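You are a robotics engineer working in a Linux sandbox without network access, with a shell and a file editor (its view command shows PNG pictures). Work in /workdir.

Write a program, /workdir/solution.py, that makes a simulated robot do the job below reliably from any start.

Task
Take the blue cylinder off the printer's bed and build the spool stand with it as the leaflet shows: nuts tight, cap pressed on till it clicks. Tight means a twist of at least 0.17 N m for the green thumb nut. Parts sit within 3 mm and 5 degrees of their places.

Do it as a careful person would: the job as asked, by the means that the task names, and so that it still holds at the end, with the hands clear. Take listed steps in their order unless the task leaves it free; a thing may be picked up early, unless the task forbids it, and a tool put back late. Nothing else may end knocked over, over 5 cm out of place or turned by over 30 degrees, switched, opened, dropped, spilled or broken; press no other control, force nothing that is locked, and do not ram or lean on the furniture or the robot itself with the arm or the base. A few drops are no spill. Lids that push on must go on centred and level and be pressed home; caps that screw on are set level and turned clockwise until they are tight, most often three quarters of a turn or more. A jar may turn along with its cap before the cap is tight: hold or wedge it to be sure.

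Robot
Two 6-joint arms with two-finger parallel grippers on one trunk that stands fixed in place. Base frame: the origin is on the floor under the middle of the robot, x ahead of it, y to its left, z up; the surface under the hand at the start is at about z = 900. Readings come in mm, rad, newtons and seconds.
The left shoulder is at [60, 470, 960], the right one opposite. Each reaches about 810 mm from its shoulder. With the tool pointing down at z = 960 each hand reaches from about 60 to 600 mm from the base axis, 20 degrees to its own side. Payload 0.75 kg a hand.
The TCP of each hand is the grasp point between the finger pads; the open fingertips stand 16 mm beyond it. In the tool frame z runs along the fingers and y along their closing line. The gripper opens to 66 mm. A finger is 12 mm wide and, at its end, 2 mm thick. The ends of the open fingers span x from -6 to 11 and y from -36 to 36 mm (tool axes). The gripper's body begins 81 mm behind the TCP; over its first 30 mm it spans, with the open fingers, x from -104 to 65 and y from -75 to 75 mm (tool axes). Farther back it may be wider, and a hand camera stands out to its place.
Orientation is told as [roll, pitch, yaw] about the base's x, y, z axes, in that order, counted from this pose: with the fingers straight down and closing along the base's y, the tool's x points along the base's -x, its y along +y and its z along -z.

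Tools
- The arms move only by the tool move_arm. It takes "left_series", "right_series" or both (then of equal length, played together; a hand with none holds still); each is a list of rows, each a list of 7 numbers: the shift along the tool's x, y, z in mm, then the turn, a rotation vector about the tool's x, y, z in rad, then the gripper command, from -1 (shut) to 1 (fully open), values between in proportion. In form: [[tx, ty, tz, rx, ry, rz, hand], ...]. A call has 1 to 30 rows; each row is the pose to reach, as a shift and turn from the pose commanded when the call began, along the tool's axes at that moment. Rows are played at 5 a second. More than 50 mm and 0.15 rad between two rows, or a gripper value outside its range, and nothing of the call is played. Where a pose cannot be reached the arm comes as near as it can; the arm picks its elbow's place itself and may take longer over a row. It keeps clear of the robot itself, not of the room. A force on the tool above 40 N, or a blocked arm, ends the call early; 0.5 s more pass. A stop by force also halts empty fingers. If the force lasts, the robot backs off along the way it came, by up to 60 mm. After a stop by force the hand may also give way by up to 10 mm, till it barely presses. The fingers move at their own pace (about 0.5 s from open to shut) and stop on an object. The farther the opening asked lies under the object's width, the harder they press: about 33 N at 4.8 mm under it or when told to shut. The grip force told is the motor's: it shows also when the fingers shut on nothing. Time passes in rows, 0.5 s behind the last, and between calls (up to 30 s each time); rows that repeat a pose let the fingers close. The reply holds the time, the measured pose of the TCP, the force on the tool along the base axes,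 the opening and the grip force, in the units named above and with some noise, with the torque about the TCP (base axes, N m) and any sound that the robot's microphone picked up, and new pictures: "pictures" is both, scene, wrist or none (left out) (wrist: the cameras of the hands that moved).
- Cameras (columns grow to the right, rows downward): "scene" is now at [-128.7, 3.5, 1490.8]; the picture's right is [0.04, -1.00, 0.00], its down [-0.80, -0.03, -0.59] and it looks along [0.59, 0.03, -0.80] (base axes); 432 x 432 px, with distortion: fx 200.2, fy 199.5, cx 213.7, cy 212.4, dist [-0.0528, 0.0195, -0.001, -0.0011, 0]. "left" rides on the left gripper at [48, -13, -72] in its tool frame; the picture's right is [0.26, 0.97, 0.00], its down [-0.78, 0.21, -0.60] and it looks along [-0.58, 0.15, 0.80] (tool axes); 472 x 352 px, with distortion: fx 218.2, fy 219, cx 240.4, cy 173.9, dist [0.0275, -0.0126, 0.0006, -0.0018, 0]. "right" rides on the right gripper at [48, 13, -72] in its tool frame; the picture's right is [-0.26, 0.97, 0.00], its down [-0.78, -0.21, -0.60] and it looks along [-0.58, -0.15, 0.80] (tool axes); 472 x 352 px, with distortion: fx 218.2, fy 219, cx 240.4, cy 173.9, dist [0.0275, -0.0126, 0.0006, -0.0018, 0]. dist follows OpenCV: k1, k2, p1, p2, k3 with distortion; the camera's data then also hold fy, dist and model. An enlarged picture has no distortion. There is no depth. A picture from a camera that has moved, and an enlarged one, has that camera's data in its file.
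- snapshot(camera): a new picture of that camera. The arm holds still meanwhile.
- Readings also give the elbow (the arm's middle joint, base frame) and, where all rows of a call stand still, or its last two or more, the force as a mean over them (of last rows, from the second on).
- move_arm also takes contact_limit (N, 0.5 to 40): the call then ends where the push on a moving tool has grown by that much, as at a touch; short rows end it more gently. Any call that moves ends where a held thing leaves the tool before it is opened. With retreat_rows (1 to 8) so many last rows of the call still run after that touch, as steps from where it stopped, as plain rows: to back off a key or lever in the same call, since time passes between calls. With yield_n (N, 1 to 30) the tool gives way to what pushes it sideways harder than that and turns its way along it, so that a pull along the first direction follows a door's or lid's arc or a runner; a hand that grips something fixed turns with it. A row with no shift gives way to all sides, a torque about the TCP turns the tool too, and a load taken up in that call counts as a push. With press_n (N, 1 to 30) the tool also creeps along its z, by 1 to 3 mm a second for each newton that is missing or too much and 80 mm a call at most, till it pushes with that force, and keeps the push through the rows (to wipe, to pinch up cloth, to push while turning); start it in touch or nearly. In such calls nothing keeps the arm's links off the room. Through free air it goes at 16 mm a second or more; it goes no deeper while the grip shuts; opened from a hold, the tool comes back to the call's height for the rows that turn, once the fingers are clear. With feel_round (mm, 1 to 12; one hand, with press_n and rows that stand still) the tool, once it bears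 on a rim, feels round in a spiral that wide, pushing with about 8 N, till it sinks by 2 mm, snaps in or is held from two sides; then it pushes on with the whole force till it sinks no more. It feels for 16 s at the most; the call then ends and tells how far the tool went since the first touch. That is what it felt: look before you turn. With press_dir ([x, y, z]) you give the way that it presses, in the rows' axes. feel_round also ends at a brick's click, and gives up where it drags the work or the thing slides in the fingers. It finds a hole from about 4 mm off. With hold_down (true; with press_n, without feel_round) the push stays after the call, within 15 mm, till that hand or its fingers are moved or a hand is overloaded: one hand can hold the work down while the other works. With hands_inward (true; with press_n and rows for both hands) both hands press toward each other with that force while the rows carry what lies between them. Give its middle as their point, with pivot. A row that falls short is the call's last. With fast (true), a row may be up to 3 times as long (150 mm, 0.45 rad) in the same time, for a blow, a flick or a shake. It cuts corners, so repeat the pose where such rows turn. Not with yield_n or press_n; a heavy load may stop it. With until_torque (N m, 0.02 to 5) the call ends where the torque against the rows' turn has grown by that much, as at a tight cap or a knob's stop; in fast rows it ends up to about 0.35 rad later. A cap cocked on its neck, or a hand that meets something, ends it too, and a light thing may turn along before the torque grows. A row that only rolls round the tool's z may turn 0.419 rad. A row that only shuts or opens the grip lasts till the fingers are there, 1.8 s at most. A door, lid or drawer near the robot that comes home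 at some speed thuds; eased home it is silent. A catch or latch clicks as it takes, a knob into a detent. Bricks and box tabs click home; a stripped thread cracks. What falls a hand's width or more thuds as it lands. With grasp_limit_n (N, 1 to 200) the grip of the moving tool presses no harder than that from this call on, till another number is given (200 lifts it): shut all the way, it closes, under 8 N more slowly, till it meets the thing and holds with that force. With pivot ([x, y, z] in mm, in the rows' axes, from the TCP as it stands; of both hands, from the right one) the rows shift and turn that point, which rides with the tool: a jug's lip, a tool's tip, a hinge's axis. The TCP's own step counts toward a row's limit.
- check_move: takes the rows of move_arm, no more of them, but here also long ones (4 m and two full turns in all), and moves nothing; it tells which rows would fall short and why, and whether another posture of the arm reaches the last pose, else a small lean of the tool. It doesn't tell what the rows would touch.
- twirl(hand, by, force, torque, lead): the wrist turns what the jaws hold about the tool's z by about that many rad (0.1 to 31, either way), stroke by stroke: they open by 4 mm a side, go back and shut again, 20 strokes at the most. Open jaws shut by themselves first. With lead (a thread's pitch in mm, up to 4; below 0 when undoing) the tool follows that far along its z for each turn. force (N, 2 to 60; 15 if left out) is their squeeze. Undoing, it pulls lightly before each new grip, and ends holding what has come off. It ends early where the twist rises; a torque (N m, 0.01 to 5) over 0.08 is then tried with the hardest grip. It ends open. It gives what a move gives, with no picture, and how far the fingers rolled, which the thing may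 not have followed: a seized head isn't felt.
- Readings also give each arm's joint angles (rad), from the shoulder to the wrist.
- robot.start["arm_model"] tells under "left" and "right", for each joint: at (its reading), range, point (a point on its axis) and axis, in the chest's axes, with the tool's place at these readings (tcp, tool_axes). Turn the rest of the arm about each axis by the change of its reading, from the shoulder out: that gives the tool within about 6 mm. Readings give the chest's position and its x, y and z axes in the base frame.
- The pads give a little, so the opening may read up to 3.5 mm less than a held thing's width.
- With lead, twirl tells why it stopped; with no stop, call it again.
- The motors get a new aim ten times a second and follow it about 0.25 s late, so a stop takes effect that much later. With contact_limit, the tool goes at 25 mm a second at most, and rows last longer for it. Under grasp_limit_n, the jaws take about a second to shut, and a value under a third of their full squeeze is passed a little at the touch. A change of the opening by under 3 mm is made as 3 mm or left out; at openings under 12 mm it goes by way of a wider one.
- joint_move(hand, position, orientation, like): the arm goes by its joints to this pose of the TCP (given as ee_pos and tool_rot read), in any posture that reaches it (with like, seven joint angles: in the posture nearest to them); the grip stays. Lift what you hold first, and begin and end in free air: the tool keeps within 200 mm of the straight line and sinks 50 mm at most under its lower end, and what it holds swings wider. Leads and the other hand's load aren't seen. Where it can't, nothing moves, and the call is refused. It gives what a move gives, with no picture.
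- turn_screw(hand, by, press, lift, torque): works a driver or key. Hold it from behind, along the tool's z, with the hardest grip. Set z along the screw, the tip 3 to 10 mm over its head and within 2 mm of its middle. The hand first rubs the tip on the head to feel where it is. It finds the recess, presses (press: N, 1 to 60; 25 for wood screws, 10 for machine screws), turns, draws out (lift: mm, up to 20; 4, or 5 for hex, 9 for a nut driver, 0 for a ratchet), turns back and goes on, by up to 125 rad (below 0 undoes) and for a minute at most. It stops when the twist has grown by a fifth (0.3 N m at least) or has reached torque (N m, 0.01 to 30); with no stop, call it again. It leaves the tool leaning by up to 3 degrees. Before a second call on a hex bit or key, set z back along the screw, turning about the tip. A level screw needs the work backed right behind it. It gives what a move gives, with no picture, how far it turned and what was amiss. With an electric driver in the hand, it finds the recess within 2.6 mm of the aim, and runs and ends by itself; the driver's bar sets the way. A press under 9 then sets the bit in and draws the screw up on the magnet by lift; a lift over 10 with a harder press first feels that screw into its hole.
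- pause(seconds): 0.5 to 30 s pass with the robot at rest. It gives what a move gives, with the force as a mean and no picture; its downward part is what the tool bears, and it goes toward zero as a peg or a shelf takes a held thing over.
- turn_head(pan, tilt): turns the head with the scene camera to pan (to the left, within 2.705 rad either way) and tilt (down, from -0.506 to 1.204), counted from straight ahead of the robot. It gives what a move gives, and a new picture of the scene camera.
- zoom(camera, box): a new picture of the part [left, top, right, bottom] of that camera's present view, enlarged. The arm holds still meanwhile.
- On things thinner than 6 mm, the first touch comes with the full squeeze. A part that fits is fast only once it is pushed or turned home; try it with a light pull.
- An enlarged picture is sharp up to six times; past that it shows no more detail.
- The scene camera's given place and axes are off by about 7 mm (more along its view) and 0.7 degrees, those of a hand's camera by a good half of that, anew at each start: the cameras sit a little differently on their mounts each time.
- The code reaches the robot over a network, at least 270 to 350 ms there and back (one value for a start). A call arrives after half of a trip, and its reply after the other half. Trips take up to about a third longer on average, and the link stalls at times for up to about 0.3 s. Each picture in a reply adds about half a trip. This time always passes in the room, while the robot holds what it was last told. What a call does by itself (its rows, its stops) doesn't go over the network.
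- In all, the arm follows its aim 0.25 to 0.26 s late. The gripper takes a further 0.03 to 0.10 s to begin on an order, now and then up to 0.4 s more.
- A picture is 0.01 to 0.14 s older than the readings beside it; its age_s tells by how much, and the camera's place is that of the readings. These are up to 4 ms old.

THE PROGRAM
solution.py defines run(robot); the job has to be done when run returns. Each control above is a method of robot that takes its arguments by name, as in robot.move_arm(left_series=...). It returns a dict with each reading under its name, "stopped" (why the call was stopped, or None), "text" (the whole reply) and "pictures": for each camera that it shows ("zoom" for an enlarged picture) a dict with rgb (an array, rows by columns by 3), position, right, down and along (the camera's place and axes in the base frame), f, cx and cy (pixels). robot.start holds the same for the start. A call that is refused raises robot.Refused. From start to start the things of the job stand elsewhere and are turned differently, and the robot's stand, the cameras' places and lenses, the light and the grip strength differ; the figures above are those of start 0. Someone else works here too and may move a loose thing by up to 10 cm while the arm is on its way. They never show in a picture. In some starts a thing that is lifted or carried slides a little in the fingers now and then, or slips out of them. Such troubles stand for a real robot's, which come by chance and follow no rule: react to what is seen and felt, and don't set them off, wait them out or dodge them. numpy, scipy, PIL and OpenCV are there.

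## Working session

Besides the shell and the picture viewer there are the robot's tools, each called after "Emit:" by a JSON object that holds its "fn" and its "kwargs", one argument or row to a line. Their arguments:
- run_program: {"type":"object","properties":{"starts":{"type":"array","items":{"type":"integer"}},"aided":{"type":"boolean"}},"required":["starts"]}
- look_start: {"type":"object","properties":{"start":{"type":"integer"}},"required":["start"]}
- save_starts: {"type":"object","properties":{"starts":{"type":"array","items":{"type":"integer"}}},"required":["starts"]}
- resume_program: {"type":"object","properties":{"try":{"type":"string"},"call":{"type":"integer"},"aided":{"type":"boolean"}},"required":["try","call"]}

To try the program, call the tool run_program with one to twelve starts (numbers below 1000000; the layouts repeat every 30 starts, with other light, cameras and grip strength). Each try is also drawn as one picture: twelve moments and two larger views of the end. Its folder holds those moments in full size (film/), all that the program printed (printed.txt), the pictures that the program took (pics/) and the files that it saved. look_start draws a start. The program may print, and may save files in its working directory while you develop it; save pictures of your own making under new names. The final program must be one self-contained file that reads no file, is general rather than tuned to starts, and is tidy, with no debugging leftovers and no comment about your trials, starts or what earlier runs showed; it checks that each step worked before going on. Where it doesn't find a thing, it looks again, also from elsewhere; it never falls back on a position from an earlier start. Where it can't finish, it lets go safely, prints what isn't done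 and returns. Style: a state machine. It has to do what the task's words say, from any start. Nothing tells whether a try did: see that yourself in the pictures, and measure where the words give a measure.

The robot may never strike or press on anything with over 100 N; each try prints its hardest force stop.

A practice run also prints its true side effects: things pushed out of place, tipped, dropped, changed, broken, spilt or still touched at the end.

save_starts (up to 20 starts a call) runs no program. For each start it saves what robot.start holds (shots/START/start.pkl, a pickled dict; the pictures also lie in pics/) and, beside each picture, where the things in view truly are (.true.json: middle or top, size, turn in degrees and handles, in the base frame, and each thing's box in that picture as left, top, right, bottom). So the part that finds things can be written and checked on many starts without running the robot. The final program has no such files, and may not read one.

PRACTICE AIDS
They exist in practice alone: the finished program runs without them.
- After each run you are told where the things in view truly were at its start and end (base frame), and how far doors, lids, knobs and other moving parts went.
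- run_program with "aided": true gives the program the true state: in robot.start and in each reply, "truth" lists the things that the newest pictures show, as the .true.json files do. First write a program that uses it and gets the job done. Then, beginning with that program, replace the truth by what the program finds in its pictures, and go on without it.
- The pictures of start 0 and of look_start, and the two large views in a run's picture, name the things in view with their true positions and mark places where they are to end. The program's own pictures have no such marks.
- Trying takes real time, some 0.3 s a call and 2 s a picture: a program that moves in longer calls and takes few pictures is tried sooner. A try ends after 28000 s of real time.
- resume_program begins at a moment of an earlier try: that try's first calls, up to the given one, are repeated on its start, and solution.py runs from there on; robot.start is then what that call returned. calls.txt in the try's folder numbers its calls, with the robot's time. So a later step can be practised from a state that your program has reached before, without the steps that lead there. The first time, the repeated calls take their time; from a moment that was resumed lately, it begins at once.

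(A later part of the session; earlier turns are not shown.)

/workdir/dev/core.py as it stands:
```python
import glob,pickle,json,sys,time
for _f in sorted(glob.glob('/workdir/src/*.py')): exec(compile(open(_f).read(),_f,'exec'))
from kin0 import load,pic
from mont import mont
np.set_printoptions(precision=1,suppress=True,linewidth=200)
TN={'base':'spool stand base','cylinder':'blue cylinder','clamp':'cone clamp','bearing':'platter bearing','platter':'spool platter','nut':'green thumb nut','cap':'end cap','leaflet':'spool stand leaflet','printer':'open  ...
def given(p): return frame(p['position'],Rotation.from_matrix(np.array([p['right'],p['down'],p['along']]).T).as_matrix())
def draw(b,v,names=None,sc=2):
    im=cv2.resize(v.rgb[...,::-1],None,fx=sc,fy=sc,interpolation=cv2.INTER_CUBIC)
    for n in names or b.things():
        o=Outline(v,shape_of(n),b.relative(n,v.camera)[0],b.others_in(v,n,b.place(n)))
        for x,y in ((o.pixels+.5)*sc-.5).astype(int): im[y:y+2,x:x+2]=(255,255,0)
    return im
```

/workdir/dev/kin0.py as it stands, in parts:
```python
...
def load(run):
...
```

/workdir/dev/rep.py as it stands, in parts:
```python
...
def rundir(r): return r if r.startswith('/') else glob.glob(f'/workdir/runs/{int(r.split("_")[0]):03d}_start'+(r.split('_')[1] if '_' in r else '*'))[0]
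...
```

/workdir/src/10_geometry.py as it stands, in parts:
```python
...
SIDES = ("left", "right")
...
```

Emit:
{"fn": "run_program", "kwargs": {
  "starts": [0,3,12,21],
  "aided": true
}}

```text
start 0: the program ran to its end; ended at 130 s after 68 calls; force stops 0; side effects: none; picture: runs/018_start0/film.png
truly, at the start (base frame, mm): spool stand base middle [388.0, 3.0, 931.0], turned -102.0 degrees; blue cylinder middle [761.0, -267.0, 1061.0], turned -143.0 degrees; cone clamp middle [531.0, -149.0, 925.0], turned 101.0 degrees; platter bearing middle [367.0, -168.0, 906.0], turned 125.0 degrees; spool platter middle [464.0, 233.0, 926.0], turned 89.0 degrees; green thumb nut middle [329.0, 146.0, 907.0], turned -84.0 degrees; green thumb nut middle [280.0, -15.0, 907.0], turned -165.0 degrees; end cap middle [452.0, 143.0, 910.0], turned -169.0 degrees; open glue pot middle [570.0, -15.0, 909.0], turned -90.0 degrees; foam glue dabber middle [615.0, -75.0, 925.0]; sanding block middle [605.0, 240.0, 915.0], turned -32.0 degrees; sponge middle [635.0, 95.0, 916.0]; spool stand leaflet middle [378.0, 520.0, 1033.0], turned -91.0 degrees
truly, at the end (base frame, mm): spool stand base middle [388.0, 3.0, 931.0], turned -102.0 degrees; blue cylinder middle [761.0, -267.0, 1061.0], turned -143.0 degrees; cone clamp middle [531.0, -149.0, 925.0], turned 101.0 degrees; platter bearing middle [367.0, -168.0, 906.0], turned 125.0 degrees; spool platter middle [464.0, 233.0, 926.0], turned 89.0 degrees; green thumb nut middle [329.0, 146.0, 907.0], turned -84.0 degrees; green thumb nut middle [280.0, -15.0, 907.0], turned -165.0 degrees; end cap middle [452.0, 143.0, 910.0], turned -169.0 degrees; support scrap middle [546.0, -679.0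, 905.0], turned 30.0 degrees; memory stick middle [600.0, -708.0, 930.0], turned -90.0 degrees; memory stick middle [600.0, -742.0, 930.0], turned -90.0 degrees; stick rack middle [600.0, -725.0, 907.0], turned -90.0 degrees; printer purge button middle [669.0, -635.0, 1052.0], slid to -0.0 (shut 0.0, open 2.0); printer heat button middle [669.0, -603.0, 1052.0], slid to -0.0 (shut 0.0, open 2.0); printer stop button middle [669.0, -635.0, 1024.0], slid to -0.0 (shut 0.0, open 2.0); printer bed out button middle [669.0, -603.0, 1024.0], slid to -0.0 (shut 0.0, open 2.0)
truly, parts that move: printer purge button slides from 0 (shut) to 2 (open) mm: -0 at the start, -0 to -0 on the way, -0 at the end; printer heat button slides from 0 (shut) to 2 (open) mm: -0 at the start, -0 to -0 on the way, -0 at the end; printer stop button slides from 0 (shut) to 2 (open) mm: -0 at the start, -0 to -0 on the way, -0 at the end; printer bed out button slides from 0 (shut) to 2 (open) mm: -0 at the start, -0 to -0 on the way, -0 at the end; printer print button slides from 0 (shut) to 2 (open) mm: -0 at the start, -0 to -0 on the way, -0 at the end; laptop lid turns from 0 (shut) to 135 (open) degrees: 123 at the start, 123 to 123 on the way, 123 at the end; cable chain slides from 0 (shut) to 52 (open) mm: 0 at the start, 0 to 0 on the way, 0 at the end; print bed slides from 0 (shut) to 150 (open) mm: 150 at the start, 150 to 150 on the way, 150 at the end
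[32] cylinder in the ring: joint_move was refused: it found no way there; nothing moved
[37] cylinder in the ring: joint_move was refused: it found no way there; nothing moved
[42] cylinder in the ring: joint_move was refused: it found no way there; nothing moved
[47] cylinder in the ring: joint_move was refused: it found no way there; nothing moved
[52] cylinder in the ring: joint_move was refused: it found no way there; nothing moved
[57] cylinder in the ring: joint_move was refused: it found no way there; nothing moved
[62] cylinder in the ring: joint_move was refused: it found no way there; nothing moved
[67] cylinder in the ring: joint_move was refused: it found no way there; nothing moved
Not done: cylinder in the ring, clamp on the studs, first nut tight, second nut tight, bearing on the shaft, platter on the shaft, cap pressed on
calls 68 cpu 21 real 173

start 3: the program ran to its end; ended at 86 s after 42 calls; force stops 0; side effects: none; picture: runs/018_start3/film.png
truly, at the start (base frame, mm): spool stand base middle [416.0, -120.0, 931.0], turned 92.0 degrees; blue cylinder middle [779.0, -367.0, 1061.0], turned 32.0 degrees; cone clamp middle [536.0, -391.0, 925.0], turned -133.0 degrees; platter bearing middle [349.0, -271.0, 906.0], turned 103.0 degrees; spool platter middle [404.0, 118.0, 926.0], turned -88.0 degrees; green thumb nut middle [515.0, -226.0, 907.0], turned -45.0 degrees; green thumb nut middle [308.0, -103.0, 907.0], turned 66.0 degrees; end cap middle [501.0, 161.0, 910.0], turned 4.0 degrees; sanding block middle [605.0, 140.0, 915.0], turned -32.0 degrees; open glue pot middle [570.0, -115.0, 909.0], turned -90.0 degrees; foam glue dabber middle [615.0, -175.0, 925.0]; spool stand leaflet middle [400.0, 420.0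, 1033.0], turned -90.0 degrees; sponge middle [635.0, -5.0, 916.0]; cable chain middle [705.0, -363.0, 1229.0], slid to 0.0 (shut 0.0, open 52.0)
truly, at the end (base frame, mm): spool stand base middle [416.0, -120.0, 931.0], turned 92.0 degrees; blue cylinder middle [779.0, -367.0, 1061.0], turned 32.0 degrees; cone clamp middle [536.0, -391.0, 925.0], turned -133.0 degrees; platter bearing middle [349.0, -271.0, 906.0], turned 103.0 degrees; spool platter middle [404.0, 118.0, 926.0], turned -88.0 degrees; green thumb nut middle [515.0, -226.0, 907.0], turned -45.0 degrees; green thumb nut middle [308.0, -103.0, 907.0], turned 66.0 degrees; end cap middle [501.0, 161.0, 910.0], turned 4.0 degrees; support scrap middle [546.0, -779.0, 905.0], turned 30.0 degrees; memory stick middle [600.0, -808.0, 930.0], turned -90.0 degrees; memory stick middle [600.0, -842.0, 930.0], turned -90.0 degrees; stick rack middle [600.0, -825.0, 907.0], turned -90.0 degrees
truly, parts that move: cable chain slides from 0 (shut) to 52 (open) mm: 0 at the start, 0 to 0 on the way, 0 at the end; printer bed out button slides from 0 (shut) to 2 (open) mm: -0 at the start, -0 to -0 on the way, -0 at the end; printer stop button slides from 0 (shut) to 2 (open) mm: -0 at the start, -0 to -0 on the way, -0 at the end; printer load button slides from 0 (shut) to 2 (open) mm: -0 at the start, -0 to -0 on the way, -0 at the end; printer unload button slides from 0 (shut) to 2 (open) mm: -0 at the start, -0 to -0 on the way, -0 at the end; printer power switch turns from -12 (shut) to 12 (open) degrees: 12 at the start, 12 to 12 on the way, 12 at the end; laptop lid turns from 0 (shut) to 135 (open) degrees: 123 at the start, 123 to 123 on the way, 123 at the end; print bed slides from 0 (shut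) to 150 (open) mm: 150 at the start, 150 to 150 on the way, 150 at the end
[31] cylinder in the ring: joint_move was refused: it found no way there; nothing moved
[36] cylinder in the ring: joint_move was refused: it found no way there; nothing moved
[37] cylinder in the ring: joint_move was refused: it found no way there; nothing moved
[38] cylinder in the ring: joint_move was refused: it found no way there; nothing moved
[39] cylinder in the ring: joint_move was refused: it found no way there; nothing moved
[40] cylinder in the ring: joint_move was refused: it found no way there; nothing moved
[41] cylinder in the ring: joint_move was refused: it found no way there; nothing moved
[42] cylinder in the ring: joint_move was refused: it found no way there; nothing moved
Not done: cylinder in the ring, clamp on the studs, first nut tight, second nut tight, bearing on the shaft, platter on the shaft, cap pressed on
calls 42 cpu 17 real 124

start 12: the program ran to its end; ended at 541 s after 253 calls; force stops 0; side effects: none; picture: runs/018_start12/film.png
truly, at the start (base frame, mm): spool stand base middle [422.0, -20.0, 931.0], turned 1.0 degrees; blue cylinder middle [693.0, -290.0, 1061.0], turned 89.0 degrees; cone clamp middle [469.0, -285.0, 925.0], turned 10.0 degrees; platter bearing middle [362.0, -160.0, 906.0], turned -162.0 degrees; spool platter middle [444.0, 206.0, 926.0], turned 4.0 degrees; green thumb nut middle [414.0, 98.0, 907.0], turned 39.0 degrees; green thumb nut middle [349.0, -269.0, 907.0], turned -159.0 degrees; end cap middle [326.0, 88.0, 910.0], turned 55.0 degrees; open glue pot middle [570.0, -15.0, 909.0], turned -90.0 degrees; foam glue dabber middle [615.0, -75.0, 925.0]; sponge middle [635.0, 95.0, 916.0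]; sanding block middle [605.0, 240.0, 915.0], turned -32.0 degrees; cable chain middle [705.0, -263.0, 1229.0], slid to 0.0 (shut 0.0, open 52.0)
truly, at the end (base frame, mm): spool stand base middle [421.0, -6.0, 931.0], turned -8.0 degrees; blue cylinder middle [421.0, -6.0, 982.0], turned 117.0 degrees; cone clamp middle [421.0, -6.0, 939.0], turned -8.0 degrees; platter bearing middle [362.0, -160.0, 906.0], turned -162.0 degrees; spool platter middle [444.0, 206.0, 926.0], turned 4.0 degrees; green thumb nut middle [482.0, -14.0, 959.0], turned -46.0 degrees; green thumb nut middle [359.0, 2.0, 953.0], turned -174.0 degrees; end cap middle [326.0, 88.0, 910.0], turned 55.0 degrees; support scrap middle [546.0, -679.0, 905.0], turned 30.0 degrees; memory stick middle [600.0, -708.0, 930.0], turned -90.0 degrees; memory stick middle [600.0, -742.0, 930.0], turned -90.0 degrees; stick rack middle [600.0, -725.0, 907.0], turned -90.0 degrees; printer purge button middle [669.0, -635.0, 1052.0], slid to -0.0 (shut 0.0, open 2.0); printer heat button middle [669.0, -603.0, 1052.0], slid to -0.0 (shut 0.0, open 2.0); printer stop button middle [669.0, -635.0, 1024.0], slid to -0.0 (shut 0.0, open 2.0); printer bed out button middle [669.0, -603.0, 1024.0], slid to -0.0 (shut 0.0, open 2.0)
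truly, parts that move: cable chain slides from 0 (shut) to 52 (open) mm: 0 at the start, 0 to 0 on the way, 0 at the end; printer power switch turns from -12 (shut) to 12 (open) degrees: 12 at the start, 12 to 12 on the way, 12 at the end; printer purge button slides from 0 (shut) to 2 (open) mm: -0 at the start, -0 to -0 on the way, -0 at the end; printer heat button slides from 0 (shut) to 2 (open) mm: -0 at the start, -0 to -0 on the way, -0 at the end; printer stop button slides from 0 (shut) to 2 (open) mm: -0 at the start, -0 to -0 on the way, -0 at the end; printer bed out button slides from 0 (shut) to 2 (open) mm: -0 at the start, -0 to -0 on the way, -0 at the end; laptop lid turns from 0 (shut) to 135 (open) degrees: 123 at the start, 123 to 123 on the way, 123 at the end; print bed slides from 0 (shut) to 150 (open) mm: 150 at the start, 150 to 150 on the way, 150 at the end
[178] first nut tight: the nut does not come tight
[183] first nut tight: the stand is out of sight
[242] second nut tight: the nut does not run down its stud
[247] second nut tight: a pose is out of the right arm's reach
[248] second nut tight: a pose is out of the right arm's reach
[249] second nut tight: a pose is out of the right arm's reach
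[250] second nut tight: a pose is out of the right arm's reach
[251] second nut tight: a pose is out of the right arm's reach
[252] second nut tight: a pose is out of the right arm's reach
[253] second nut tight: a pose is out of the right arm's reach
Not done: second nut tight, bearing on the shaft, platter on the shaft, cap pressed on
calls 253 cpu 37 real 1052

start 21: the program ran to its end; ended at 125 s after 67 calls; force stops 0; side effects: none; picture: runs/018_start21/film.png
truly, at the start (base frame, mm): spool stand base middle [520.0, -11.0, 931.0], turned 87.0 degrees; blue cylinder middle [818.0, -310.0, 1061.0], turned -124.0 degrees; cone clamp middle [555.0, -331.0, 925.0], turned 96.0 degrees; platter bearing middle [378.0, -267.0, 906.0], turned 2.0 degrees; spool platter middle [505.0, 180.0, 926.0], turned -109.0 degrees; green thumb nut middle [385.0, -121.0, 907.0], turned -14.0 degrees; green thumb nut middle [346.0, 181.0, 907.0], turned -34.0 degrees; end cap middle [341.0, 10.0, 910.0], turned 92.0 degrees; open glue pot middle [620.0, -15.0, 909.0], turned -90.0 degrees; spool stand leaflet middle [453.0, 495.0, 1033.0], turned -92.0 degrees; foam glue dabber middle [665.0, -75.0, 925.0]
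truly, at the end (base frame, mm): spool stand base middle [520.0, -11.0, 931.0], turned 87.0 degrees; blue cylinder middle [818.0, -310.0, 1061.0], turned -124.0 degrees; cone clamp middle [555.0, -331.0, 925.0], turned 96.0 degrees; platter bearing middle [378.0, -267.0, 906.0], turned 2.0 degrees; spool platter middle [505.0, 180.0, 926.0], turned -109.0 degrees; green thumb nut middle [385.0, -121.0, 907.0], turned -14.0 degrees; green thumb nut middle [346.0, 181.0, 907.0], turned -34.0 degrees; end cap middle [341.0, 10.0, 910.0], turned 92.0 degrees; support scrap middle [596.0, -679.0, 905.0], turned 30.0 degrees; memory stick middle [650.0, -708.0, 930.0], turned -90.0 degrees; memory stick middle [650.0, -742.0, 930.0], turned -90.0 degrees; stick rack middle [650.0, -725.0, 907.0], turned -90.0 degrees
truly, parts that move: laptop lid turns from 0 (shut) to 135 (open) degrees: 123 at the start, 123 to 123 on the way, 123 at the end; cable chain slides from 0 (shut) to 52 (open) mm: 0 at the start, 0 to 0 on the way, 0 at the end; print bed slides from 0 (shut) to 150 (open) mm: 150 at the start, 150 to 150 on the way, 150 at the end
[31] cylinder in the ring: joint_move was refused: it found no way there; nothing moved
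[36] cylinder in the ring: joint_move was refused: it found no way there; nothing moved
[41] cylinder in the ring: joint_move was refused: it found no way there; nothing moved
[46] cylinder in the ring: joint_move was refused: it found no way there; nothing moved
[51] cylinder in the ring: joint_move was refused: it found no way there; nothing moved
[56] cylinder in the ring: joint_move was refused: it found no way there; nothing moved
[61] cylinder in the ring: joint_move was refused: it found no way there; nothing moved
[66] cylinder in the ring: joint_move was refused: it found no way there; nothing moved
Not done: cylinder in the ring, clamp on the studs, first nut tight, second nut tight, bearing on the shaft, platter on the shaft, cap pressed on
calls 67 cpu 18 real 169
```

```bash
cd /workdir && for s in 0 3; do sed -n '/STATE take/,$p' runs/018_start$s/trace.txt | head -9 | cut -c1-160; done; grep "STATE\|SETBACK\|TEXT\|gap\|twist\|lowered\| NO " runs/018_start12/trace.txt | grep -v "STATE choose" | cut -c1-150 | head -120
```

```text
  30   68.6 STATE take cylinder in the ring right cylinder cost0.7 lean1.78 h105 hd0 real104
  31   70.8   swing r [ 96  12 175   0  60   0] dq[ 0  3  0 -6  2  6]
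  32   70.8 SETBACK joint_move was refused: it found no way there; nothing moved
  32   70.8 STATE recover cylinder in the ring  real106
  33   72.3   grip r 75.9 -> 65.9 0.0
  34   74.1   go r [ 329.   -81.1 1038.9] miss[0.6 0.6 0.2] dq[-1  2 -2  2 -2 -3] F[7 8 0] Tz-0.03 o65.9
  35   80.6   go r [ 264.5 -660.5 1116.7] miss[ 1.4  1.3 -1.5] dq[ 6  2  3  1 -1  4] F[ 0  0 -4] Tz0.02 o65.9
  35   80.6 STATE choose cylinder in the ring  real116
  35   80.6 STATE take cylinder in the ring right cylinder cost0.7 lean1.78 h105 hd0 real116
  29   67.5 STATE take cylinder in the ring right cylinder cost0.7 lean1.78 h105 hd1 real104
  30   69.8   swing r [ 78 -11 204   0  55   0] dq[ 1  4  0  3 -1 -6]
  31   69.8 SETBACK joint_move was refused: it found no way there; nothing moved
  31   69.8 STATE recover cylinder in the ring  real107
  32   71.3   grip r 76.1 -> 66.1 0.0
  33   73.3   go r [ 339.8 -189.2 1040.6] miss[ 0.5  0.5 -0.9] dq[ 1  3  0 -2 -3  2] F[ 3  2 -5] Tz0.02 o66.1
  34   79.3   go r [ 264.5 -660.5 1116.7] miss[ 0.5  1.8 -1.9] dq[ 4 -4 10  3 -6  5] F[-3  4 -4] Tz-0.01 o66.1
  34   79.3 STATE choose cylinder in the ring  real115
  34   79.3 STATE take cylinder in the ring right cylinder cost0.7 lean1.78 h105 hd1 real115
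   0    0.0 STATE survey cylinder in the ring  real0
   8    6.5 STATE calibrate cylinder in the ring  real34
  18   39.2 STATE calibrate cylinder in the ring  real70
  29   67.2 STATE take cylinder in the ring right cylinder cost0.0 lean1.70 h106 hd0 real103
  39   84.4 STATE bring cylinder in the ring  real129
  40   88.3 STATE fit cylinder in the ring  real133
  42   88.3   see r base NO q0.00 s0.00 c0 e[0.4 2.2 0.5] tilt0/0
  47   95.8   lowered 14.0 of 14.0
  49   99.2 STATE check cylinder in the ring  real153
  51   99.2 STATE take clamp on the studs right clamp cost4.7 lean0.65 h28 hd0 real156
  60  112.3 STATE bring clamp on the studs  real178
  61  118.7 STATE fit clamp on the studs  real190
  63  118.7   see s clamp NO q0.00 s0.00 c0 e[-0.6  1.9 -0.6] tilt1/1
  71  129.7   see s clamp NO q0.00 s0.00 c0 e[-0.5  1.4 -0.3] tilt1/0
  71  129.7   see s cylinder NO q0.00 s0.00 c0 e[0.5 2.  0.1] tilt0/0
  78  140.7   lowered 14.4 of 14.0
  80  144.3 STATE check clamp on the studs  real247
  82  144.3   see s cylinder NO q0.00 s0.00 c0 e[1.9 2.  0.1] tilt0/0
  82  144.3   see r cylinder NO q0.60 s0.75 c41 e[1.9 2.  0.1] tilt0/0
  82  144.3 STATE take first nut tight right nut b cost1.9 lean0.40 h20 hd0 real252
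  91  158.8 STATE bring first nut tight  real276
  92  163.8 STATE fit first nut tight  real285
  94  163.8   see s nut b NO q0.00 s0.00 c0 e[-0.   1.3 -0.1] tilt0/2
  98  168.0   see s nut b NO q0.00 s0.00 c0 e[ 0.6  2.1 -0.3] tilt1/2
  98  168.0   see s cylinder NO q0.50 s0.18 c27 e[1.5 1.7 0.1] tilt0/0
 104  177.4   lowered 51.7 of 52
 106  181.0 STATE check first nut tight  real324
 108  181.0 STATE spin first nut tight  real328
 111  187.5   gap 5.80 [(959.0, -138.0)]
 122  229.7   gap 4.12 [(958.0, -15.0)]
 133  272.2   gap 2.45 [(956.0, 104.0)]
 144  315.5   gap 0.77 [(954.0, -135.0)]
 152  343.8    TEXT stopped in row 4 (right hand): the torque grew by the amount asked
 154  345.4   gap -0.35 [(953.0, -151.0)]
 154  345.4 STATE tighten first nut tight right nut b cost6.6 lean0.55 h19 hd8 real720
 155  348.2   twist 0.04
 157  352.8   twist 0.11
 162  362.0    TEXT stopped in row 8 (right hand): the held thing left the tool
 166  368.8    TEXT stopped in row 2 (right hand): the held thing left the tool
 169  374.4   twist 0.09
 171  379.3   twist 0.08
 173  384.1   twist 0.05
 175  388.9   twist 0.10
 177  393.8   twist 0.10
 178  396.0 SETBACK the nut does not come tight
 178  396.0 STATE recover first nut tight  real805
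 181  405.7 STATE check first nut tight  real815
 182  405.7   see s base NO q0.05 s0.58 c6 e[  0.8 -13.2   0.4] tilt0/0
 182  405.7   see s clamp NO q0.02 s0.45 c17 e[  0.1 -13.1  -0. ] tilt0/0
 182  405.7   see s nut b NO q0.06 s0.77 c11 e[ -0.2 -22.8   0.2] tilt1/0
 182  405.7   see s cylinder NO q0.06 s0.73 c17 e[  0.8 -13.    0.1] tilt0/0
 182  405.7   see s base NO q0.05 s0.58 c6 e[  0.8 -13.2   0.4] tilt0/0
 182  405.7   see s base NO q0.60 s0.63 c21 e[  0.8 -13.2   0.4] tilt0/0
 183  405.7   see s base NO q0.34 s0.58 c32 e[0.1 1.3 0.4] tilt0/0
 183  405.7 SETBACK the stand is out of sight
 183  405.7 STATE recover first nut tight  real821
 183  405.7 STATE check first nut tight  real821
 184  405.7   see s base NO q0.38 s0.58 c26 e[0.1 1.3 0.4] tilt0/0
 184  405.7   see s clamp NO q0.51 s0.44 c28 e[-0.6  1.4 -0. ] tilt0/0
 184  405.7 STATE spin first nut tight  real823
 188  418.6   gap -0.32 [(953.0, -173.0)]
 191  425.4    TEXT stopped in row 8 (left hand): the torque grew by the amount asked
 193  428.0   gap 0.05 [(953.0, -173.0)]
 193  428.0 STATE tighten first nut tight left nut b cost9.0 lean0.40 h19 hd20 real856
 195  432.3   twist 0.11
 197  437.1   twist 0.25
 199  441.9   twist 0.43
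 201  446.8   twist 0.44
 203  449.0   gap 0.20 [(953.0, -174.0)]
 204  451.4 STATE take second nut tight left nut a cost6.1 lean0.70 h19 hd0 real895
 213  465.4 STATE bring second nut tight  real917
 214  472.1 STATE fit second nut tight  real928
 216  472.1   see l clamp NO q0.80 s0.16 c21 e[-0.7  1.6 -0. ] tilt0/0
 216  472.1   see l nut b NO q0.00 s0.00 c0 e[0.4 0.8 0.7] tilt2/0
 223  480.8   see l nut b NO q0.00 s0.00 c0 e[0.7 0.8 0.4] tilt2/0
 223  480.8   see l cylinder NO q0.38 s0.07 c16 e[1.4 1.5 0. ] tilt0/0
 227  488.6   lowered 50.7 of 52
 229  492.4 STATE check second nut tight  real970
 231  492.4   see l cylinder NO q0.53 s0.20 c26 e[1.3 1.6 0. ] tilt0/0
 231  492.4 STATE spin second nut tight  real974
 236  511.3   gap 5.61 [(959.0, -8.0)]
 240  518.2    TEXT stopped in row 5 (right hand): the held thing left the tool
 242  520.0   gap 5.53 [(959.0, -46.0)]
 242  520.0 SETBACK the nut does not run down its stud
 242  520.0 STATE recover second nut tight  real1016
 246  534.0 STATE check second nut tight  real1033
 247  534.0 STATE spin second nut tight  real1035
 247  534.0 SETBACK a pose is out of the right arm's reach
 247  534.0 STATE recover second nut tight  real1035
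 247  534.0 STATE check second nut tight  real1035
 248  534.0 STATE spin second nut tight  real1037
 248  534.0 SETBACK a pose is out of the right arm's reach
 248  534.0 STATE recover second nut tight  real1037
 248  534.0 STATE check second nut tight  real1037
 249  534.0 STATE spin second nut tight  real1040
 249  534.0 SETBACK a pose is out of the right arm's reach
 249  534.0 STATE recover second nut tight  real1041
 249  534.0 STATE check second nut tight  real1041
 250  534.0 STATE spin second nut tight  real1043
 250  534.0 SETBACK a pose is out of the right arm's reach
 250  534.0 STATE recover second nut tight  real1043
 250  534.0 STATE check second nut tight  real1043
 251  534.0 STATE spin second nut tight  real1046
 251  534.0 SETBACK a pose is out of the right arm's reach
 251  534.0 STATE recover second nut tight  real1046
 251  534.0 STATE check second nut tight  real1046
 252  534.0 STATE spin second nut tight  real1049
 252  534.0 SETBACK a pose is out of the right arm's reach
 252  534.0 STATE recover second nut tight  real1049
 252  534.0 STATE check second nut tight  real1049
 253  534.0 STATE spin second nut tight  real1051
 253  534.0 SETBACK a pose is out of the right arm's reach
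 253  534.0 STATE finish second nut tight  real1052
```

```bash
cd /workdir && awk '$1>=144 && $1<=178' runs/018_start12/trace.txt | cut -c1-150; awk '$1>=188 && $1<=203' runs/018_start12/trace.txt | cut -c1-150;  awk '$1>=232 && $1<=242' runs/018_start12/trace.txt | cut -c1-150; grep grip runs/018_start12/trace.txt | head -3; cd dev; COLS=3 SC=0.9 python3 rep.py 18_12 144:base,clamp,nut_b 154:base,clamp,nut_b 184:base,clamp,cylinder 193:base,nut_b 236:base,nut_a 242:nut_a >/dev/null
```

```text
 144  315.5   see r base ok q0.89 s0.18 c14 e[0.9 1.4 0.4] tilt0/0
 144  315.5   see r clamp ok q0.84 s0.21 c11 e[ 0.1  1.4 -0.1] tilt0/0
 144  315.5   see r nut b ok q0.82 s0.93 c27 e[0.8 1.8 0.3] tilt1/0
 144  315.5   gap 0.77 [(954.0, -135.0)]
 145  317.4   go r [359.9 -25.8 965.4] miss[0.3 0.3 1.4] dq[-1  0 -4  3  4  0] F[3 4 2] Tz0.09 o37.4
 146  322.3   go r [355.8 -18.7 965.4] miss[0.6 0.3 1. ] dq[-6 -6  3 15 -8  6] F[ -4 -12   3] Tz0.16 o23.4
 147  325.5   go r [359.9 -25.8 965.4] miss[-0.6 -0.6 -0.6] dq[ 1 -1  3 -2  0  1] F[-6 -8 -2] Tz-0.09 o37.4
 148  330.4   go r [355.8 -18.7 965.4] miss[ 0.   0.2 -0.6] dq[-5 -3  2 16 -6 -1] F[ -1 -12   2] Tz0.16 o23.4
 149  333.6   go r [359.9 -25.8 965.4] miss[-0.4  0.3 -0.2] dq[ 1  1  0 -1  0 -2] F[-8 -8 -1] Tz-0.09 o37.4
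 150  338.4   go r [355.8 -18.7 965.4] miss[ 0.8 -0.3 -0.9] dq[-7  1 -4 18  0 -6] F[ -2 -13   3] Tz0.2 o23.4
 151  341.6   go r [359.9 -25.8 965.4] miss[ 0.3  0.4 -0.1] dq[-1  1  0  3 -2 -1] F[-7 -6 -2] Tz-0.06 o37.4
 152  343.8    TEXT stopped in row 4 (right hand): the torque grew by the amount asked
 153  345.4   go r [359.9 -25.8 965.4] miss[ 1.1  0.2 -0.3] dq[ -3   8 -13   1  14  -6] F[-8 -8  1] Tz-0.11 o37.4
 154  345.4   see r base ok q0.91 s0.19 c17 e[0.7 1.8 0.4] tilt0/0
 154  345.4   see r clamp ok q0.81 s0.21 c13 e[ 0.1  0.9 -0. ] tilt0/0
 154  345.4   see r nut b ok q0.86 s0.87 c25 e[0.8 1.2 0.2] tilt1/0
 154  345.4   gap -0.35 [(953.0, -151.0)]
 154  345.4 STATE tighten first nut tight right nut b cost6.6 lean0.55 h19 hd8 real720
 155  348.2   go r [356.2 -24.9 964.5] miss[-0.7 -0.2 -3.1] dq[ 0  2  8  2 -9 -4] F[-5 -8 -1] Tz0.02 o37.4
 155  348.2   twist 0.04
 156  350.2   go r [359.8 -26.4 964.3] miss[ 1.5 -0.1  0.7] dq[-2  1 -3  0  0 -4] F[-8 -9  1] Tz-0.13 o37.4
 157  352.8   go r [356.3 -24.8 964.3] miss[-0.1 -0.4 -0.3] dq[-2 -3  6  4 -7 -8] F[-4 -7  1] Tz0.1 o23.7
 157  352.8   twist 0.11
 158  355.0   go r [359.8 -26.4 964.3] miss[ 0.3 -4.1 -0.3] dq[-5 -7 10 -2  3  9] F[-12 -16   3] Tz-0.36 o36.5
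 159  356.2   go r [359.8 -26.4 964.3] miss[ 0.6 -4.1 -0.3] dq[-6 -6  9 -1  4  3] F[ -9 -17   7] Tz-0.14 o36.2
 160  357.4   go r [359.8 -26.4 964.3] miss[ 0.8 -3.9 -0.4] dq[-6 -5  8  0  4  3] F[-12 -21   6] Tz-0.26 o36.2
 161  358.6   go r [359.8 -26.4 964.3] miss[ 1.2 -2.4 -0.1] dq[-5 -2  2  0  4  3] F[-12 -22   6] Tz-0.26 o35.8
 162  362.0    TEXT stopped in row 8 (right hand): the held thing left the tool
 163  364.2   go r [359.8 -26.4 964.3] miss[ 2.2  0.4 -2.8] dq[-3  8 -3  3 -4 -5] F[-7 -8 -2] Tz-0.06 o38.1
 164  365.6   go r [359.8 -26.4 964.3] miss[-4.3 -0.6 -0.5] dq[ 5 -5  8 -2  5  8] F[ 9 10  0] Tz0.15 o38.1
 165  367.0   go r [359.8 -26.4 964.3] miss[1.3 1.1 0.3] dq[-1  1  0  4 -8 -7] F[-7 -7 -1] Tz-0.05 o38.1
 166  368.8    TEXT stopped in row 2 (right hand): the held thing left the tool
 167  370.4   go r [359.8 -26.4 964.3] miss[ 0.3  0.5 -4. ] dq[-2  9  0  7 -2  1] F[-7 -7 -2] Tz-0.06 o38.1
 168  371.8   go r [359.8 -26.4 964.3] miss[-1.2  0.3  2. ] dq[ 2 -4 -1  0  4 -6] F[ 5  4 -3] Tz-0.06 o38.1
 169  374.4   go r [356.3 -24.8 964.3] miss[-0.8 -0.3 -1.2] dq[ 0  0  3  4 -1 -5] F[ -5 -10   0] Tz0.06 o0.0
 169  374.4   twist 0.09
 170  376.6   go r [359.8 -26.4 964.3] miss[ 1.1 -0.1  0.3] dq[ 0  0 -1 -4 -3  0] F[-6 -8 -1] Tz-0.07 o38.1
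 171  379.3   go r [356.3 -24.8 964.3] miss[-1.7  0.5 -2.9] dq[ 2  3  3  4 -2 -7] F[-4 -9 -2] Tz0.04 o0.0
 171  379.3   twist 0.08
 172  381.5   go r [359.8 -26.4 964.3] miss[0.2 0.5 0.8] dq[ 0 -1 -1  2 -2 -1] F[-8 -8 -1] Tz-0.07 o38.1
 173  384.1   go r [356.3 -24.8 964.3] miss[-2.2 -0.  -2. ] dq[ 4  1  3  0  3 -3] F[-3 -9 -2] Tz0.01 o0.0
 173  384.1   twist 0.05
 174  386.3   go r [359.8 -26.4 964.3] miss[0.1 0.4 0.8] dq[ 0  1 -4  1  4  2] F[-7 -7 -2] Tz-0.08 o38.1
 175  388.9   go r [356.3 -24.8 964.3] miss[-1.5 -0.6 -3.1] dq[  0   2   6   8  -2 -13] F[-4 -9 -1] Tz0.07 o0.0
 175  388.9   twist 0.10
 176  391.1   go r [359.8 -26.4 964.3] miss[ 0.4  0.2 -0.6] dq[ 0  1  0  0 -2 -2] F[-8 -8 -2] Tz-0.07 o38.1
 177  393.8   go r [356.3 -24.8 964.3] miss[-1.6 -0.2 -2.2] dq[ 2  3  0  2  5 -4] F[-4 -9 -2] Tz0.07 o0.0
 177  393.8   twist 0.10
 178  396.0   go r [359.8 -26.4 964.3] miss[ 0.1 -0.  -0.1] dq[ 0 -1  3  0 -5 -1] F[-7 -8 -1] Tz-0.09 o38.1
 178  396.0 SETBACK the nut does not come tight
 178  396.0 STATE recover first nut tight  real805
 188  418.6   see l base ok q0.78 s0.21 c14 e[0.9 0.6 0.4] tilt0/0
 188  418.6   see l clamp ok q0.89 s0.20 c13 e[ 0.3  0.7 -0. ] tilt0/0
 188  418.6   see l nut b ok q0.98 s0.79 c20 e[0.4 0.9 0.2] tilt2/0
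 188  418.6   gap -0.32 [(953.0, -173.0)]
 189  420.7   go l [357.5   0.3 965.1] miss[-0.1  2.1  0.8] dq[  1 -12  21   0  -8  -3] F[-10  20  -5] Tz-0.03 o37.1
 190  421.9   go l [357.5   0.3 965.1] miss[-0.7  1.3  0.5] dq[ 0 -7 12  0 -2 -3] F[-9 20 -4] Tz-0.09 o37.1
 191  425.4    TEXT stopped in row 8 (left hand): the torque grew by the amount asked
 192  428.0   go l [357.6   0.3 965. ] miss[ 1.2 -0.6 -3.1] dq[  2  29 -45  -1  30   6] F[-9 20 -6] Tz-0.11 o37.4
 193  428.0   see l base ok q0.78 s0.20 c11 e[1.3 1.  0.4] tilt0/0
 193  428.0   see l clamp ok q0.83 s0.22 c14 e[0.3 1.  0. ] tilt0/0
 193  428.0   see l nut b ok q0.84 s0.83 c19 e[1.3 0.7 0.5] tilt2/0
 193  428.0   gap 0.05 [(953.0, -173.0)]
 193  428.0 STATE tighten first nut tight left nut b cost9.0 lean0.40 h19 hd20 real856
 194  430.1   go l [357.7   1.2 964.9] miss[-0.5 -0.2 -1.3] dq[-3  3  1  5  1 -3] F[ 10 -23   3] Tz0.04 o37.4
 195  432.3   go l [357.4   4.  964.9] miss[-0.9  0.3 -1.1] dq[-4  2  1  9  4 -8] F[  7 -16   0] Tz0.06 o37.4
 195  432.3   twist 0.11
 196  434.3   go l [357.6   1.2 965.3] miss[-0.2  0.1 -0.1] dq[-1 -1  4  1 -2  1] F[-9 20 -5] Tz-0.13 o37.4
 197  437.1   go l [357.3   4.  965.3] miss[-1.   0.3 -1. ] dq[ -1  -4  11   2  -9 -13] F[  6 -12   2] Tz0.21 o24.0
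 197  437.1   twist 0.25
 198  439.3   go l [357.6   1.1 965.3] miss[ 0.1  0.3 -0.3] dq[ 0 -3  7  0 -4  0] F[-8 20 -5] Tz-0.11 o38.1
 199  441.9   go l [357.3   4.  965.3] miss[-3.9  1.4 -1.2] dq[ -5  -3   6  -2   9 -18] F[  4 -13   3] Tz0.34 o24.0
 199  441.9   twist 0.43
 200  444.1   go l [357.6   1.1 965.3] miss[-0.6  0.1 -0.1] dq[-2  1 -1  2  3 -1] F[-8 20 -5] Tz-0.13 o37.8
 201  446.8   go l [357.3   4.  965.3] miss[-3.7  1.2 -0.8] dq[ -3  -6  10  -5   2 -16] F[  3 -11   2] Tz0.37 o24.0
 201  446.8   twist 0.44
 202  449.0   go l [357.6   1.1 965.3] miss[ 0.  -0.  -0.2] dq[ 0  1 -2 -1  2  1] F[-9 20 -4] Tz-0.09 o37.8
 203  449.0   see l base ok q0.75 s0.21 c13 e[1.1 1.  0.4] tilt0/0
 203  449.0   see l clamp ok q0.75 s0.21 c15 e[0.1 1.1 0. ] tilt0/0
 203  449.0   see l nut b ok q0.93 s0.81 c21 e[1.  0.8 0.7] tilt2/0
 203  449.0   gap 0.20 [(953.0, -174.0)]
 232  500.6   go l [ -74.1  176.9 1092.5] miss[-0.8  0.8  0.2] dq[-7 -1  0  6  1 -8] F[ 4  9 -6] Tz-0.04 o36.8
 234  509.5   go r [498.9 -48.5 994.2] miss[ 0.5 -2.3 -3.1] dq[ -4 -15  41   1 -14 -21] F[-9 -6 -1] Tz0.13 o37.1
 235  511.3   go r [485.4 -20.8 968.7] miss[-3.4 -0.7 -7.4] dq[  1 -22  68   5 -24 -25] F[3 2 3] Tz0.16 o37.1
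 236  511.3   see r base ok q0.95 s0.26 c12 e[0.9 2.  0.3] tilt0/0
 236  511.3   see r clamp ok q0.73 s0.29 c12 e[ 0.7  1.4 -0.2] tilt0/0
 236  511.3   see r nut a ok q0.67 s0.98 c14 e[1.2 2.4 0.1] tilt1/0
 236  511.3   gap 5.61 [(959.0, -8.0)]
 237  513.2   go r [486.4 -19.9 968.9] miss[-2.1 -0.5 -5.8] dq[  1  -9  38   3 -11 -20] F[-16  -9  -2] Tz-0.11 o37.1
 238  514.4   go r [486.4 -19.9 968.9] miss[-2.  -0.6 -5.5] dq[  0  -8  35   4  -9 -17] F[2 2 2] Tz0.06 o37.1
 239  515.6   go r [486.4 -19.9 968.9] miss[-2.4 -0.7 -9.4] dq[  1  -9  50   3 -16 -23] F[4 4 3] Tz0.15 o37.1
 240  518.2    TEXT stopped in row 5 (right hand): the held thing left the tool
 241  520.0   go r [486.3 -19.8 968.4] miss[ 1.7 -0.7 -7.9] dq[ -2  32 -40  -4  17  12] F[-15 -10  -2] Tz-0.15 o38.1
 242  520.0   see r base ok q0.98 s0.26 c12 e[1.4 1.9 0.3] tilt0/0
 242  520.0   see r clamp ok q0.75 s0.28 c13 e[ 1.3  2.2 -0.2] tilt0/0
 242  520.0   see r nut a ok q0.68 s0.98 c30 e[1.8 1.8 0. ] tilt1/0
 242  520.0   gap 5.53 [(959.0, -46.0)]
 242  520.0 SETBACK the nut does not run down its stud
 242  520.0 STATE recover second nut tight  real1016
  36   79.0   grip r 0 -> 29.4 20.0
  48   97.2   grip r 42.4 -> 42.6 0.1
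  58  110.5   grip r 0 -> 18.2 19.8
```

View /tmp/m.png

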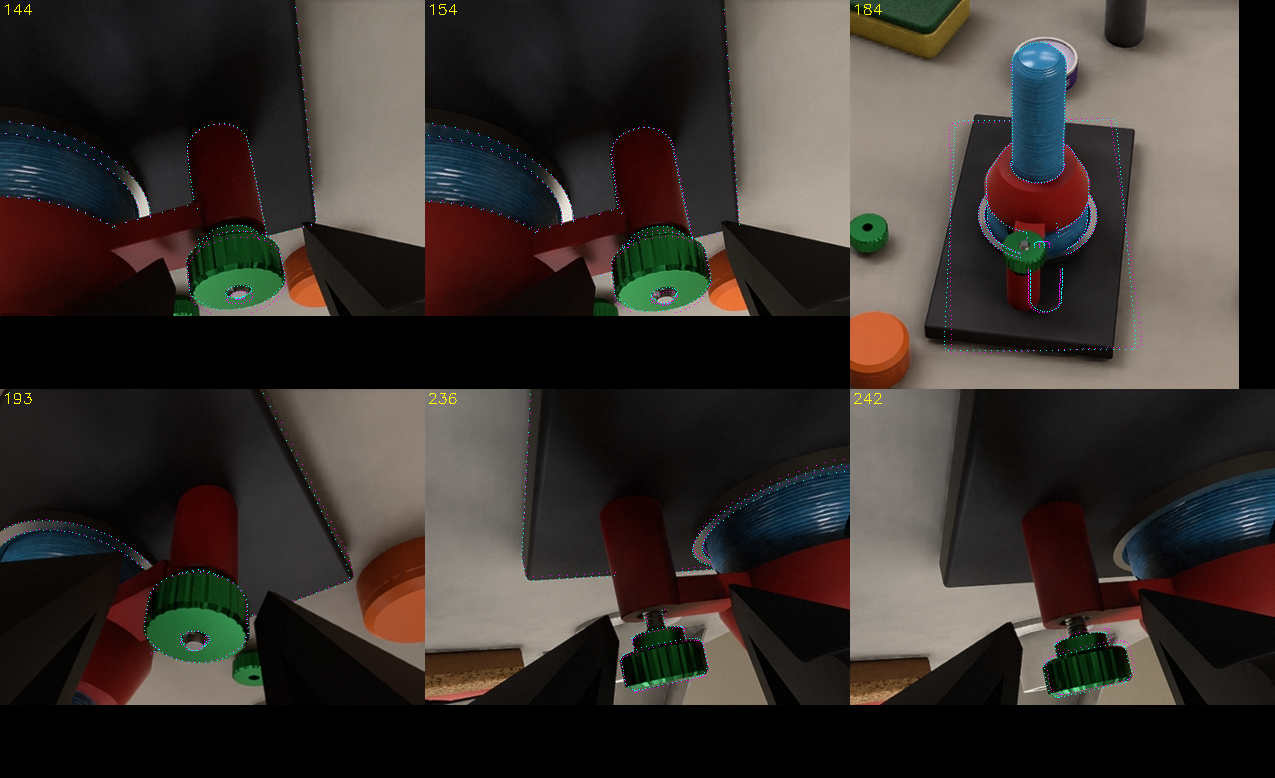

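```bash
cd /workdir/dev && cat > drift.py <<'E'
from rep import *
for run in sys.argv[1:]:
    L=load(rundir(run));G={s:max(d.get(s+'_gripper_force',0) for n,name,kw,d in L) for s in SIDES};print(run,G)
    for side in SIDES:
        out=[]
        for n,name,kw,d in L:
            if name=='state' and kw['state'] in('take','tighten','spin','finish') and kw['arm']==side:
                a=kw['arms'][side];print('  ',side[0],n,'sag',(a['sag_trim']*1000).round(),'fr',(a['friction_trim']*1000).round())
E
python3 drift.py 18_12; grep " go " ../runs/018_start12/trace.txt | awk '$1>=30 && $1<=112' | cut -c1-110
```

```text
18_12 {'left': 20.8, 'right': 20.9}
   l 193 sag [-0.  3. -4.  1.  4.  1.] fr [-0.  3.  4.  0.  2.  2.]
   l 204 sag [ 1.  4. -6.  0.  5.  3.] fr [-1.  5.  6. -1.  3.  2.]
   l 231 sag [  1.   4. -10.   2.  10.  -3.] fr [-0.  2.  1. -0. -3.  0.]
   r 29 sag [-0.  2. -2.  1.  0. -1.] fr [ 0. -0.  0.  0.  1.  1.]
   r 51 sag [-0. -1. -1.  1. -1. -0.] fr [ 0. -0.  2. -0.  1. -0.]
   r 82 sag [-1. -1. -1. -0. -0.  0.] fr [ 0. -1. -1. -1. -2. -3.]
   r 108 sag [-1. -0.  1.  0. -0.  1.] fr [ 0. -1. -1.  1.  1. -1.]
   r 154 sag [-1.  1. -1. -0.  1. -1.] fr [ 0. -0. -1.  0.  1.  1.]
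   r 184 sag [ 3.  7. -3.  1. -3. -2.] fr [ 1.  1. -0. -1. -0. -2.]
   r 247 sag [ 2. 12. -9. -2.  5.  4.] fr [1. 7. 3. 1. 2. 2.]
   r 248 sag [ 2. 12. -9. -2.  5.  4.] fr [1. 7. 3. 1. 2. 2.]
   r 249 sag [ 2. 12. -9. -2.  5.  4.] fr [1. 7. 3. 1. 2. 2.]
   r 250 sag [ 2. 12. -9. -2.  5.  4.] fr [1. 7. 3. 1. 2. 2.]
   r 251 sag [ 2. 12. -9. -2.  5.  4.] fr [1. 7. 3. 1. 2. 2.]
   r 252 sag [ 2. 12. -9. -2.  5.  4.] fr [1. 7. 3. 1. 2. 2.]
   r 253 sag [ 2. 12. -9. -2.  5.  4.] fr [1. 7. 3. 1. 2. 2.]
   r 253 sag [ 2. 12. -9. -2.  5.  4.] fr [1. 7. 3. 1. 2. 2.]
  33   75.2   go r [ 666.4 -294.6 1095.7] miss[ 0.9 -0.3 -0.9] dq[ -3   3  -3 -10   3   8] F[-9 -4 -1] Tz0.07 
  35   77.1   go r [ 689.1 -287.9 1098.7] miss[ 0.  -0.9  0.9] dq[-2 -1  0 -7 -1  7] F[-10  -4   0] Tz0.01 o49
  37   80.6   go r [ 689.6 -288.5 1106.3] miss[-0.7  0.4 -2.1] dq[ 1 -1  5 -2  0 -2] F[ 0  0 -7] Tz0.0 o29.4
  38   84.4   go r [ 527.4 -334.8 1092.8] miss[-0.1 -0.1 -3.2] dq[ 2  4  3  8 -1 -3] F[ 9  3 -3] Tz0.04 o29.4
  40   88.3   go r [ 420.6  -20.3 1090.3] miss[ 0.7 -2.1  4.2] dq[-4 -9  0 -5  5  3] F[-3 -6  0] Tz0.02 o29.4
  43   91.0   go r [ 419.4  -21.6 1076.7] miss[ 0.8  1.3 -0.7] dq[-1  4 -6 -4  4 -5] F[1 0 4] Tz0.01 o29.4
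  44   92.9   go r [ 419.4  -21.6 1029.7] miss[-0.2 -0.3 -0.7] dq[-1  0  2 -2  1  3] F[0 1 4] Tz0.0 o29.4
  47   95.8   go r [ 419.8  -21.5 1017. ] miss[-0.1 -0.6  2. ] dq[ -1   0   1  -2 -11   0] F[1 2 4] Tz0.0 o29.
  49   99.2   go r [ 388.5  -60.9 1009.8] miss[1.3 1.  1. ] dq[-1  4 -7  0 -3 -3] F[ 4  8 -4] Tz-0.04 o42.6
  55  107.1   go r [ 392.4 -300.7  945.4] miss[1.3 0.7 2.5] dq[ 1 -2 -5 -3  2 -1] F[-6 -4  1] Tz-0.09 o38.7
  57  109.1   go r [ 405.3 -295.3  927.9] miss[0.9 0.5 1.2] dq[-1 -1 -2  9 -2 -5] F[-4 -3  1] Tz-0.06 o38.7
  59  112.3   go r [ 406.7 -294.9  964.3] miss[-0.2  0.2  1.4] dq[ 0 -3 -1  4  3 -7] F[ 0  1 -8] Tz0.06 o18.2
  61  118.7   go r [ 358.4  -19.5 1080.4] miss[-1.1 -1.7  4.1] dq[ -1 -13   7   4  -3   5] F[0 1 1] Tz-0.12 o1
  64  121.5   go r [ 358.1  -19.4 1066.7] miss[-0.1  0.5 -1.6] dq[1 3 0 0 0 3] F[0 1 4] Tz-0.13 o18.2
  65  122.9   go r [ 358.1  -19.4 1066.7] miss[ 0.2 -0.1 -2. ] dq[-1  3  0  2  1 -1] F[ 3  7 -1] Tz0.01 o18.2
  66  124.2   go r [ 358.1  -19.4 1066.7] miss[-0.1  1.2  1.8] dq[ 0 -2 -2  2 -5 -2] F[ 2  5 -3] Tz0.0 o18.2
  67  125.7   go r [ 358.1  -19.4 1066.7] miss[-0.9 -0.6 -3.8] dq[ 2  1  9 -3 -1  5] F[-2 -5 -1] Tz0.12 o18.2
  68  127.1   go r [ 358.1  -19.4 1066.7] miss[0.8 0.  0.7] dq[-1  1 -4 -2  2  1] F[ 0  0 -6] Tz0.19 o18.2
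  69  129.7   go r [358.  -19.4 997.7] miss[-0.8  0.5 -0.7] dq[1 1 0 2 0 1] F[0 0 3] Tz-0.2 o18.2
  72  132.3   go r [357.7 -19.5 995.7] miss[-0.6 -0.5 -0.9] dq[-1 -2  5  5 -4 -5] F[ 5 11  0] Tz-0.15 o18.2
  73  133.5   go r [357.7 -19.5 995.7] miss[ 0.5  0.  -0.7] dq[-1  1  2 -3 -4  1] F[ -2 -11  -2] Tz0.18 o18.2
  74  135.1   go r [357.7 -19.6 984.7] miss[ 0.2 -0.5  1.9] dq[ 1 -4  2 -6  0  5] F[-1  1  6] Tz-0.27 o18.2
  75  136.5   go r [357.7 -19.6 973.7] miss[-0.4 -0.2  1.3] dq[-1 -2 -2  7  3 -2] F[-1  0  5] Tz-0.22 o18.2
  76  137.9   go r [357.6 -19.6 962.7] miss[-0.3  0.4  3.6] dq[ 2 -4 -4 -1  5  0] F[-1 -1  5] Tz-0.28 o18.2
  77  139.3   go r [357.6 -19.6 951.7] miss[ 0.  -0.3  2.6] dq[-1 -4 -2  4  3 -3] F[0 1 4] Tz-0.12 o18.2
  78  140.7   go r [357.6 -19.6 940.7] miss[0.1 0.1 2.4] dq[ 1 -2 -5  1  7  3] F[0 0 3] Tz-0.15 o18.2
  80  144.3   go r [327.3 -26.2 981.8] miss[-0.5  0.9  1. ] dq[ 1  1 -6  4  5 -1] F[ 4  8 -2] Tz0.13 o31.4
  83  150.3   go r [ 326.  -282.9  979.6] miss[ 1.2 -0.4  2.2] dq[-2 -4 -2 -3 -2  0] F[-1 -1  4] Tz-0.02 o44.2
  85  152.7   go r [ 338.5 -274.2  941.2] miss[-0.5 -1.1 -0.1] dq[ 0 -5  6 -5 -4  5] F[ 1 -1  3] Tz0.01 o44.2
  87  154.4   go r [ 345.5 -269.5  921.3] miss[-1.5 -0.5  1.3] dq[-1 -6  1  7  8 -9] F[-1  1  4] Tz0.01 o44.2
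  88  155.6   go r [ 345.5 -269.5  921.1] miss[-0.2 -0.6 -0.2] dq[-1  0  0  1  3 -6] F[-6 -4 -1] Tz-0.02 o44.2
  90  158.8   go r [ 345.6 -269.6  956.1] miss[-0.4  0.5  1.7] dq[-1 -6  1  8 -2 -9] F[ 1 -1 -6] Tz-0.01 o23.4
  92  163.8   go r [ 358.3  -22.4 1011.7] miss[ 0.5 -1.9  5.1] dq[ -2 -10   0  -1   4   2] F[-4 -6 -4] Tz0.01 
  95  166.8   go r [358.3 -22.8 997.3] miss[-1.3  0.4 -0.3] dq[ 2  2 -3  0  6  1] F[2 1 5] Tz-0.02 o23.4
  96  168.0   go r [358.3 -22.8 990.3] miss[-0.7  0.2 -0.8] dq[ 1  3 -3  0  5 -1] F[0 2 4] Tz-0.05 o23.4
  99  170.7   go r [358.3 -23.  988.4] miss[-0.2 -0.4 -1.6] dq[ 0  2  2  0  1 -3] F[ 7 11  1] Tz-0.02 o23.4
 100  171.9   go r [358.3 -23.  988.4] miss[0.7 1.4 3.5] dq[-1 -1 -9  3  2  0] F[ 0  0 -4] Tz0.04 o23.4
 101  173.3   go r [358.3 -23.  988.4] miss[0.8 0.9 1.8] dq[-1  0 -4  2 -2 -1] F[-1 -3  1] Tz0.02 o23.4
 102  174.5   go r [358.2 -23.  988.4] miss[0.2 0.1 0.4] dq[-1 -1  0  1 -1 -1] F[1 2 2] Tz-0.02 o23.4
 103  176.1   go r [358.2 -23.  977.4] miss[ 0.4 -0.4 -0.6] dq[ 0 -1  3 -3 -3  3] F[2 1 3] Tz0.0 o23.4
 104  177.4   go r [358.2 -23.  971.4] miss[0.3 0.1 1.6] dq[ 1 -1 -4 -3  3  3] F[ 1  1 12] Tz-0.02 o23.4
 106  181.0   go r [ 348.3  -38.  1018.2] miss[ 0.8  0.2 -0.6] dq[-2  2 -1  1 -2 -2] F[ 1  2 -4] Tz-0.04 o36.5
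 109  185.7   go r [ 360.4  -44.6 1004.6] miss[-0.1 -0.4 -0.7] dq[-1 -2  6  2 -5  0] F[ 8 10  1] Tz0.12 o36.5
 110  187.5   go r [360.1 -23.7 970.7] miss[ 0.3 -1.   0. ] dq[-3 -2  4  4 -1 -2] F[-7 -8  0] Tz0.1 o36.5
 112  192.5   go r [356.2 -17.  970.6] miss[0.3 0.8 0.1] dq[ -5  -7   6  17 -12  -4] F[ -3 -11   1] Tz0.17 o23
```

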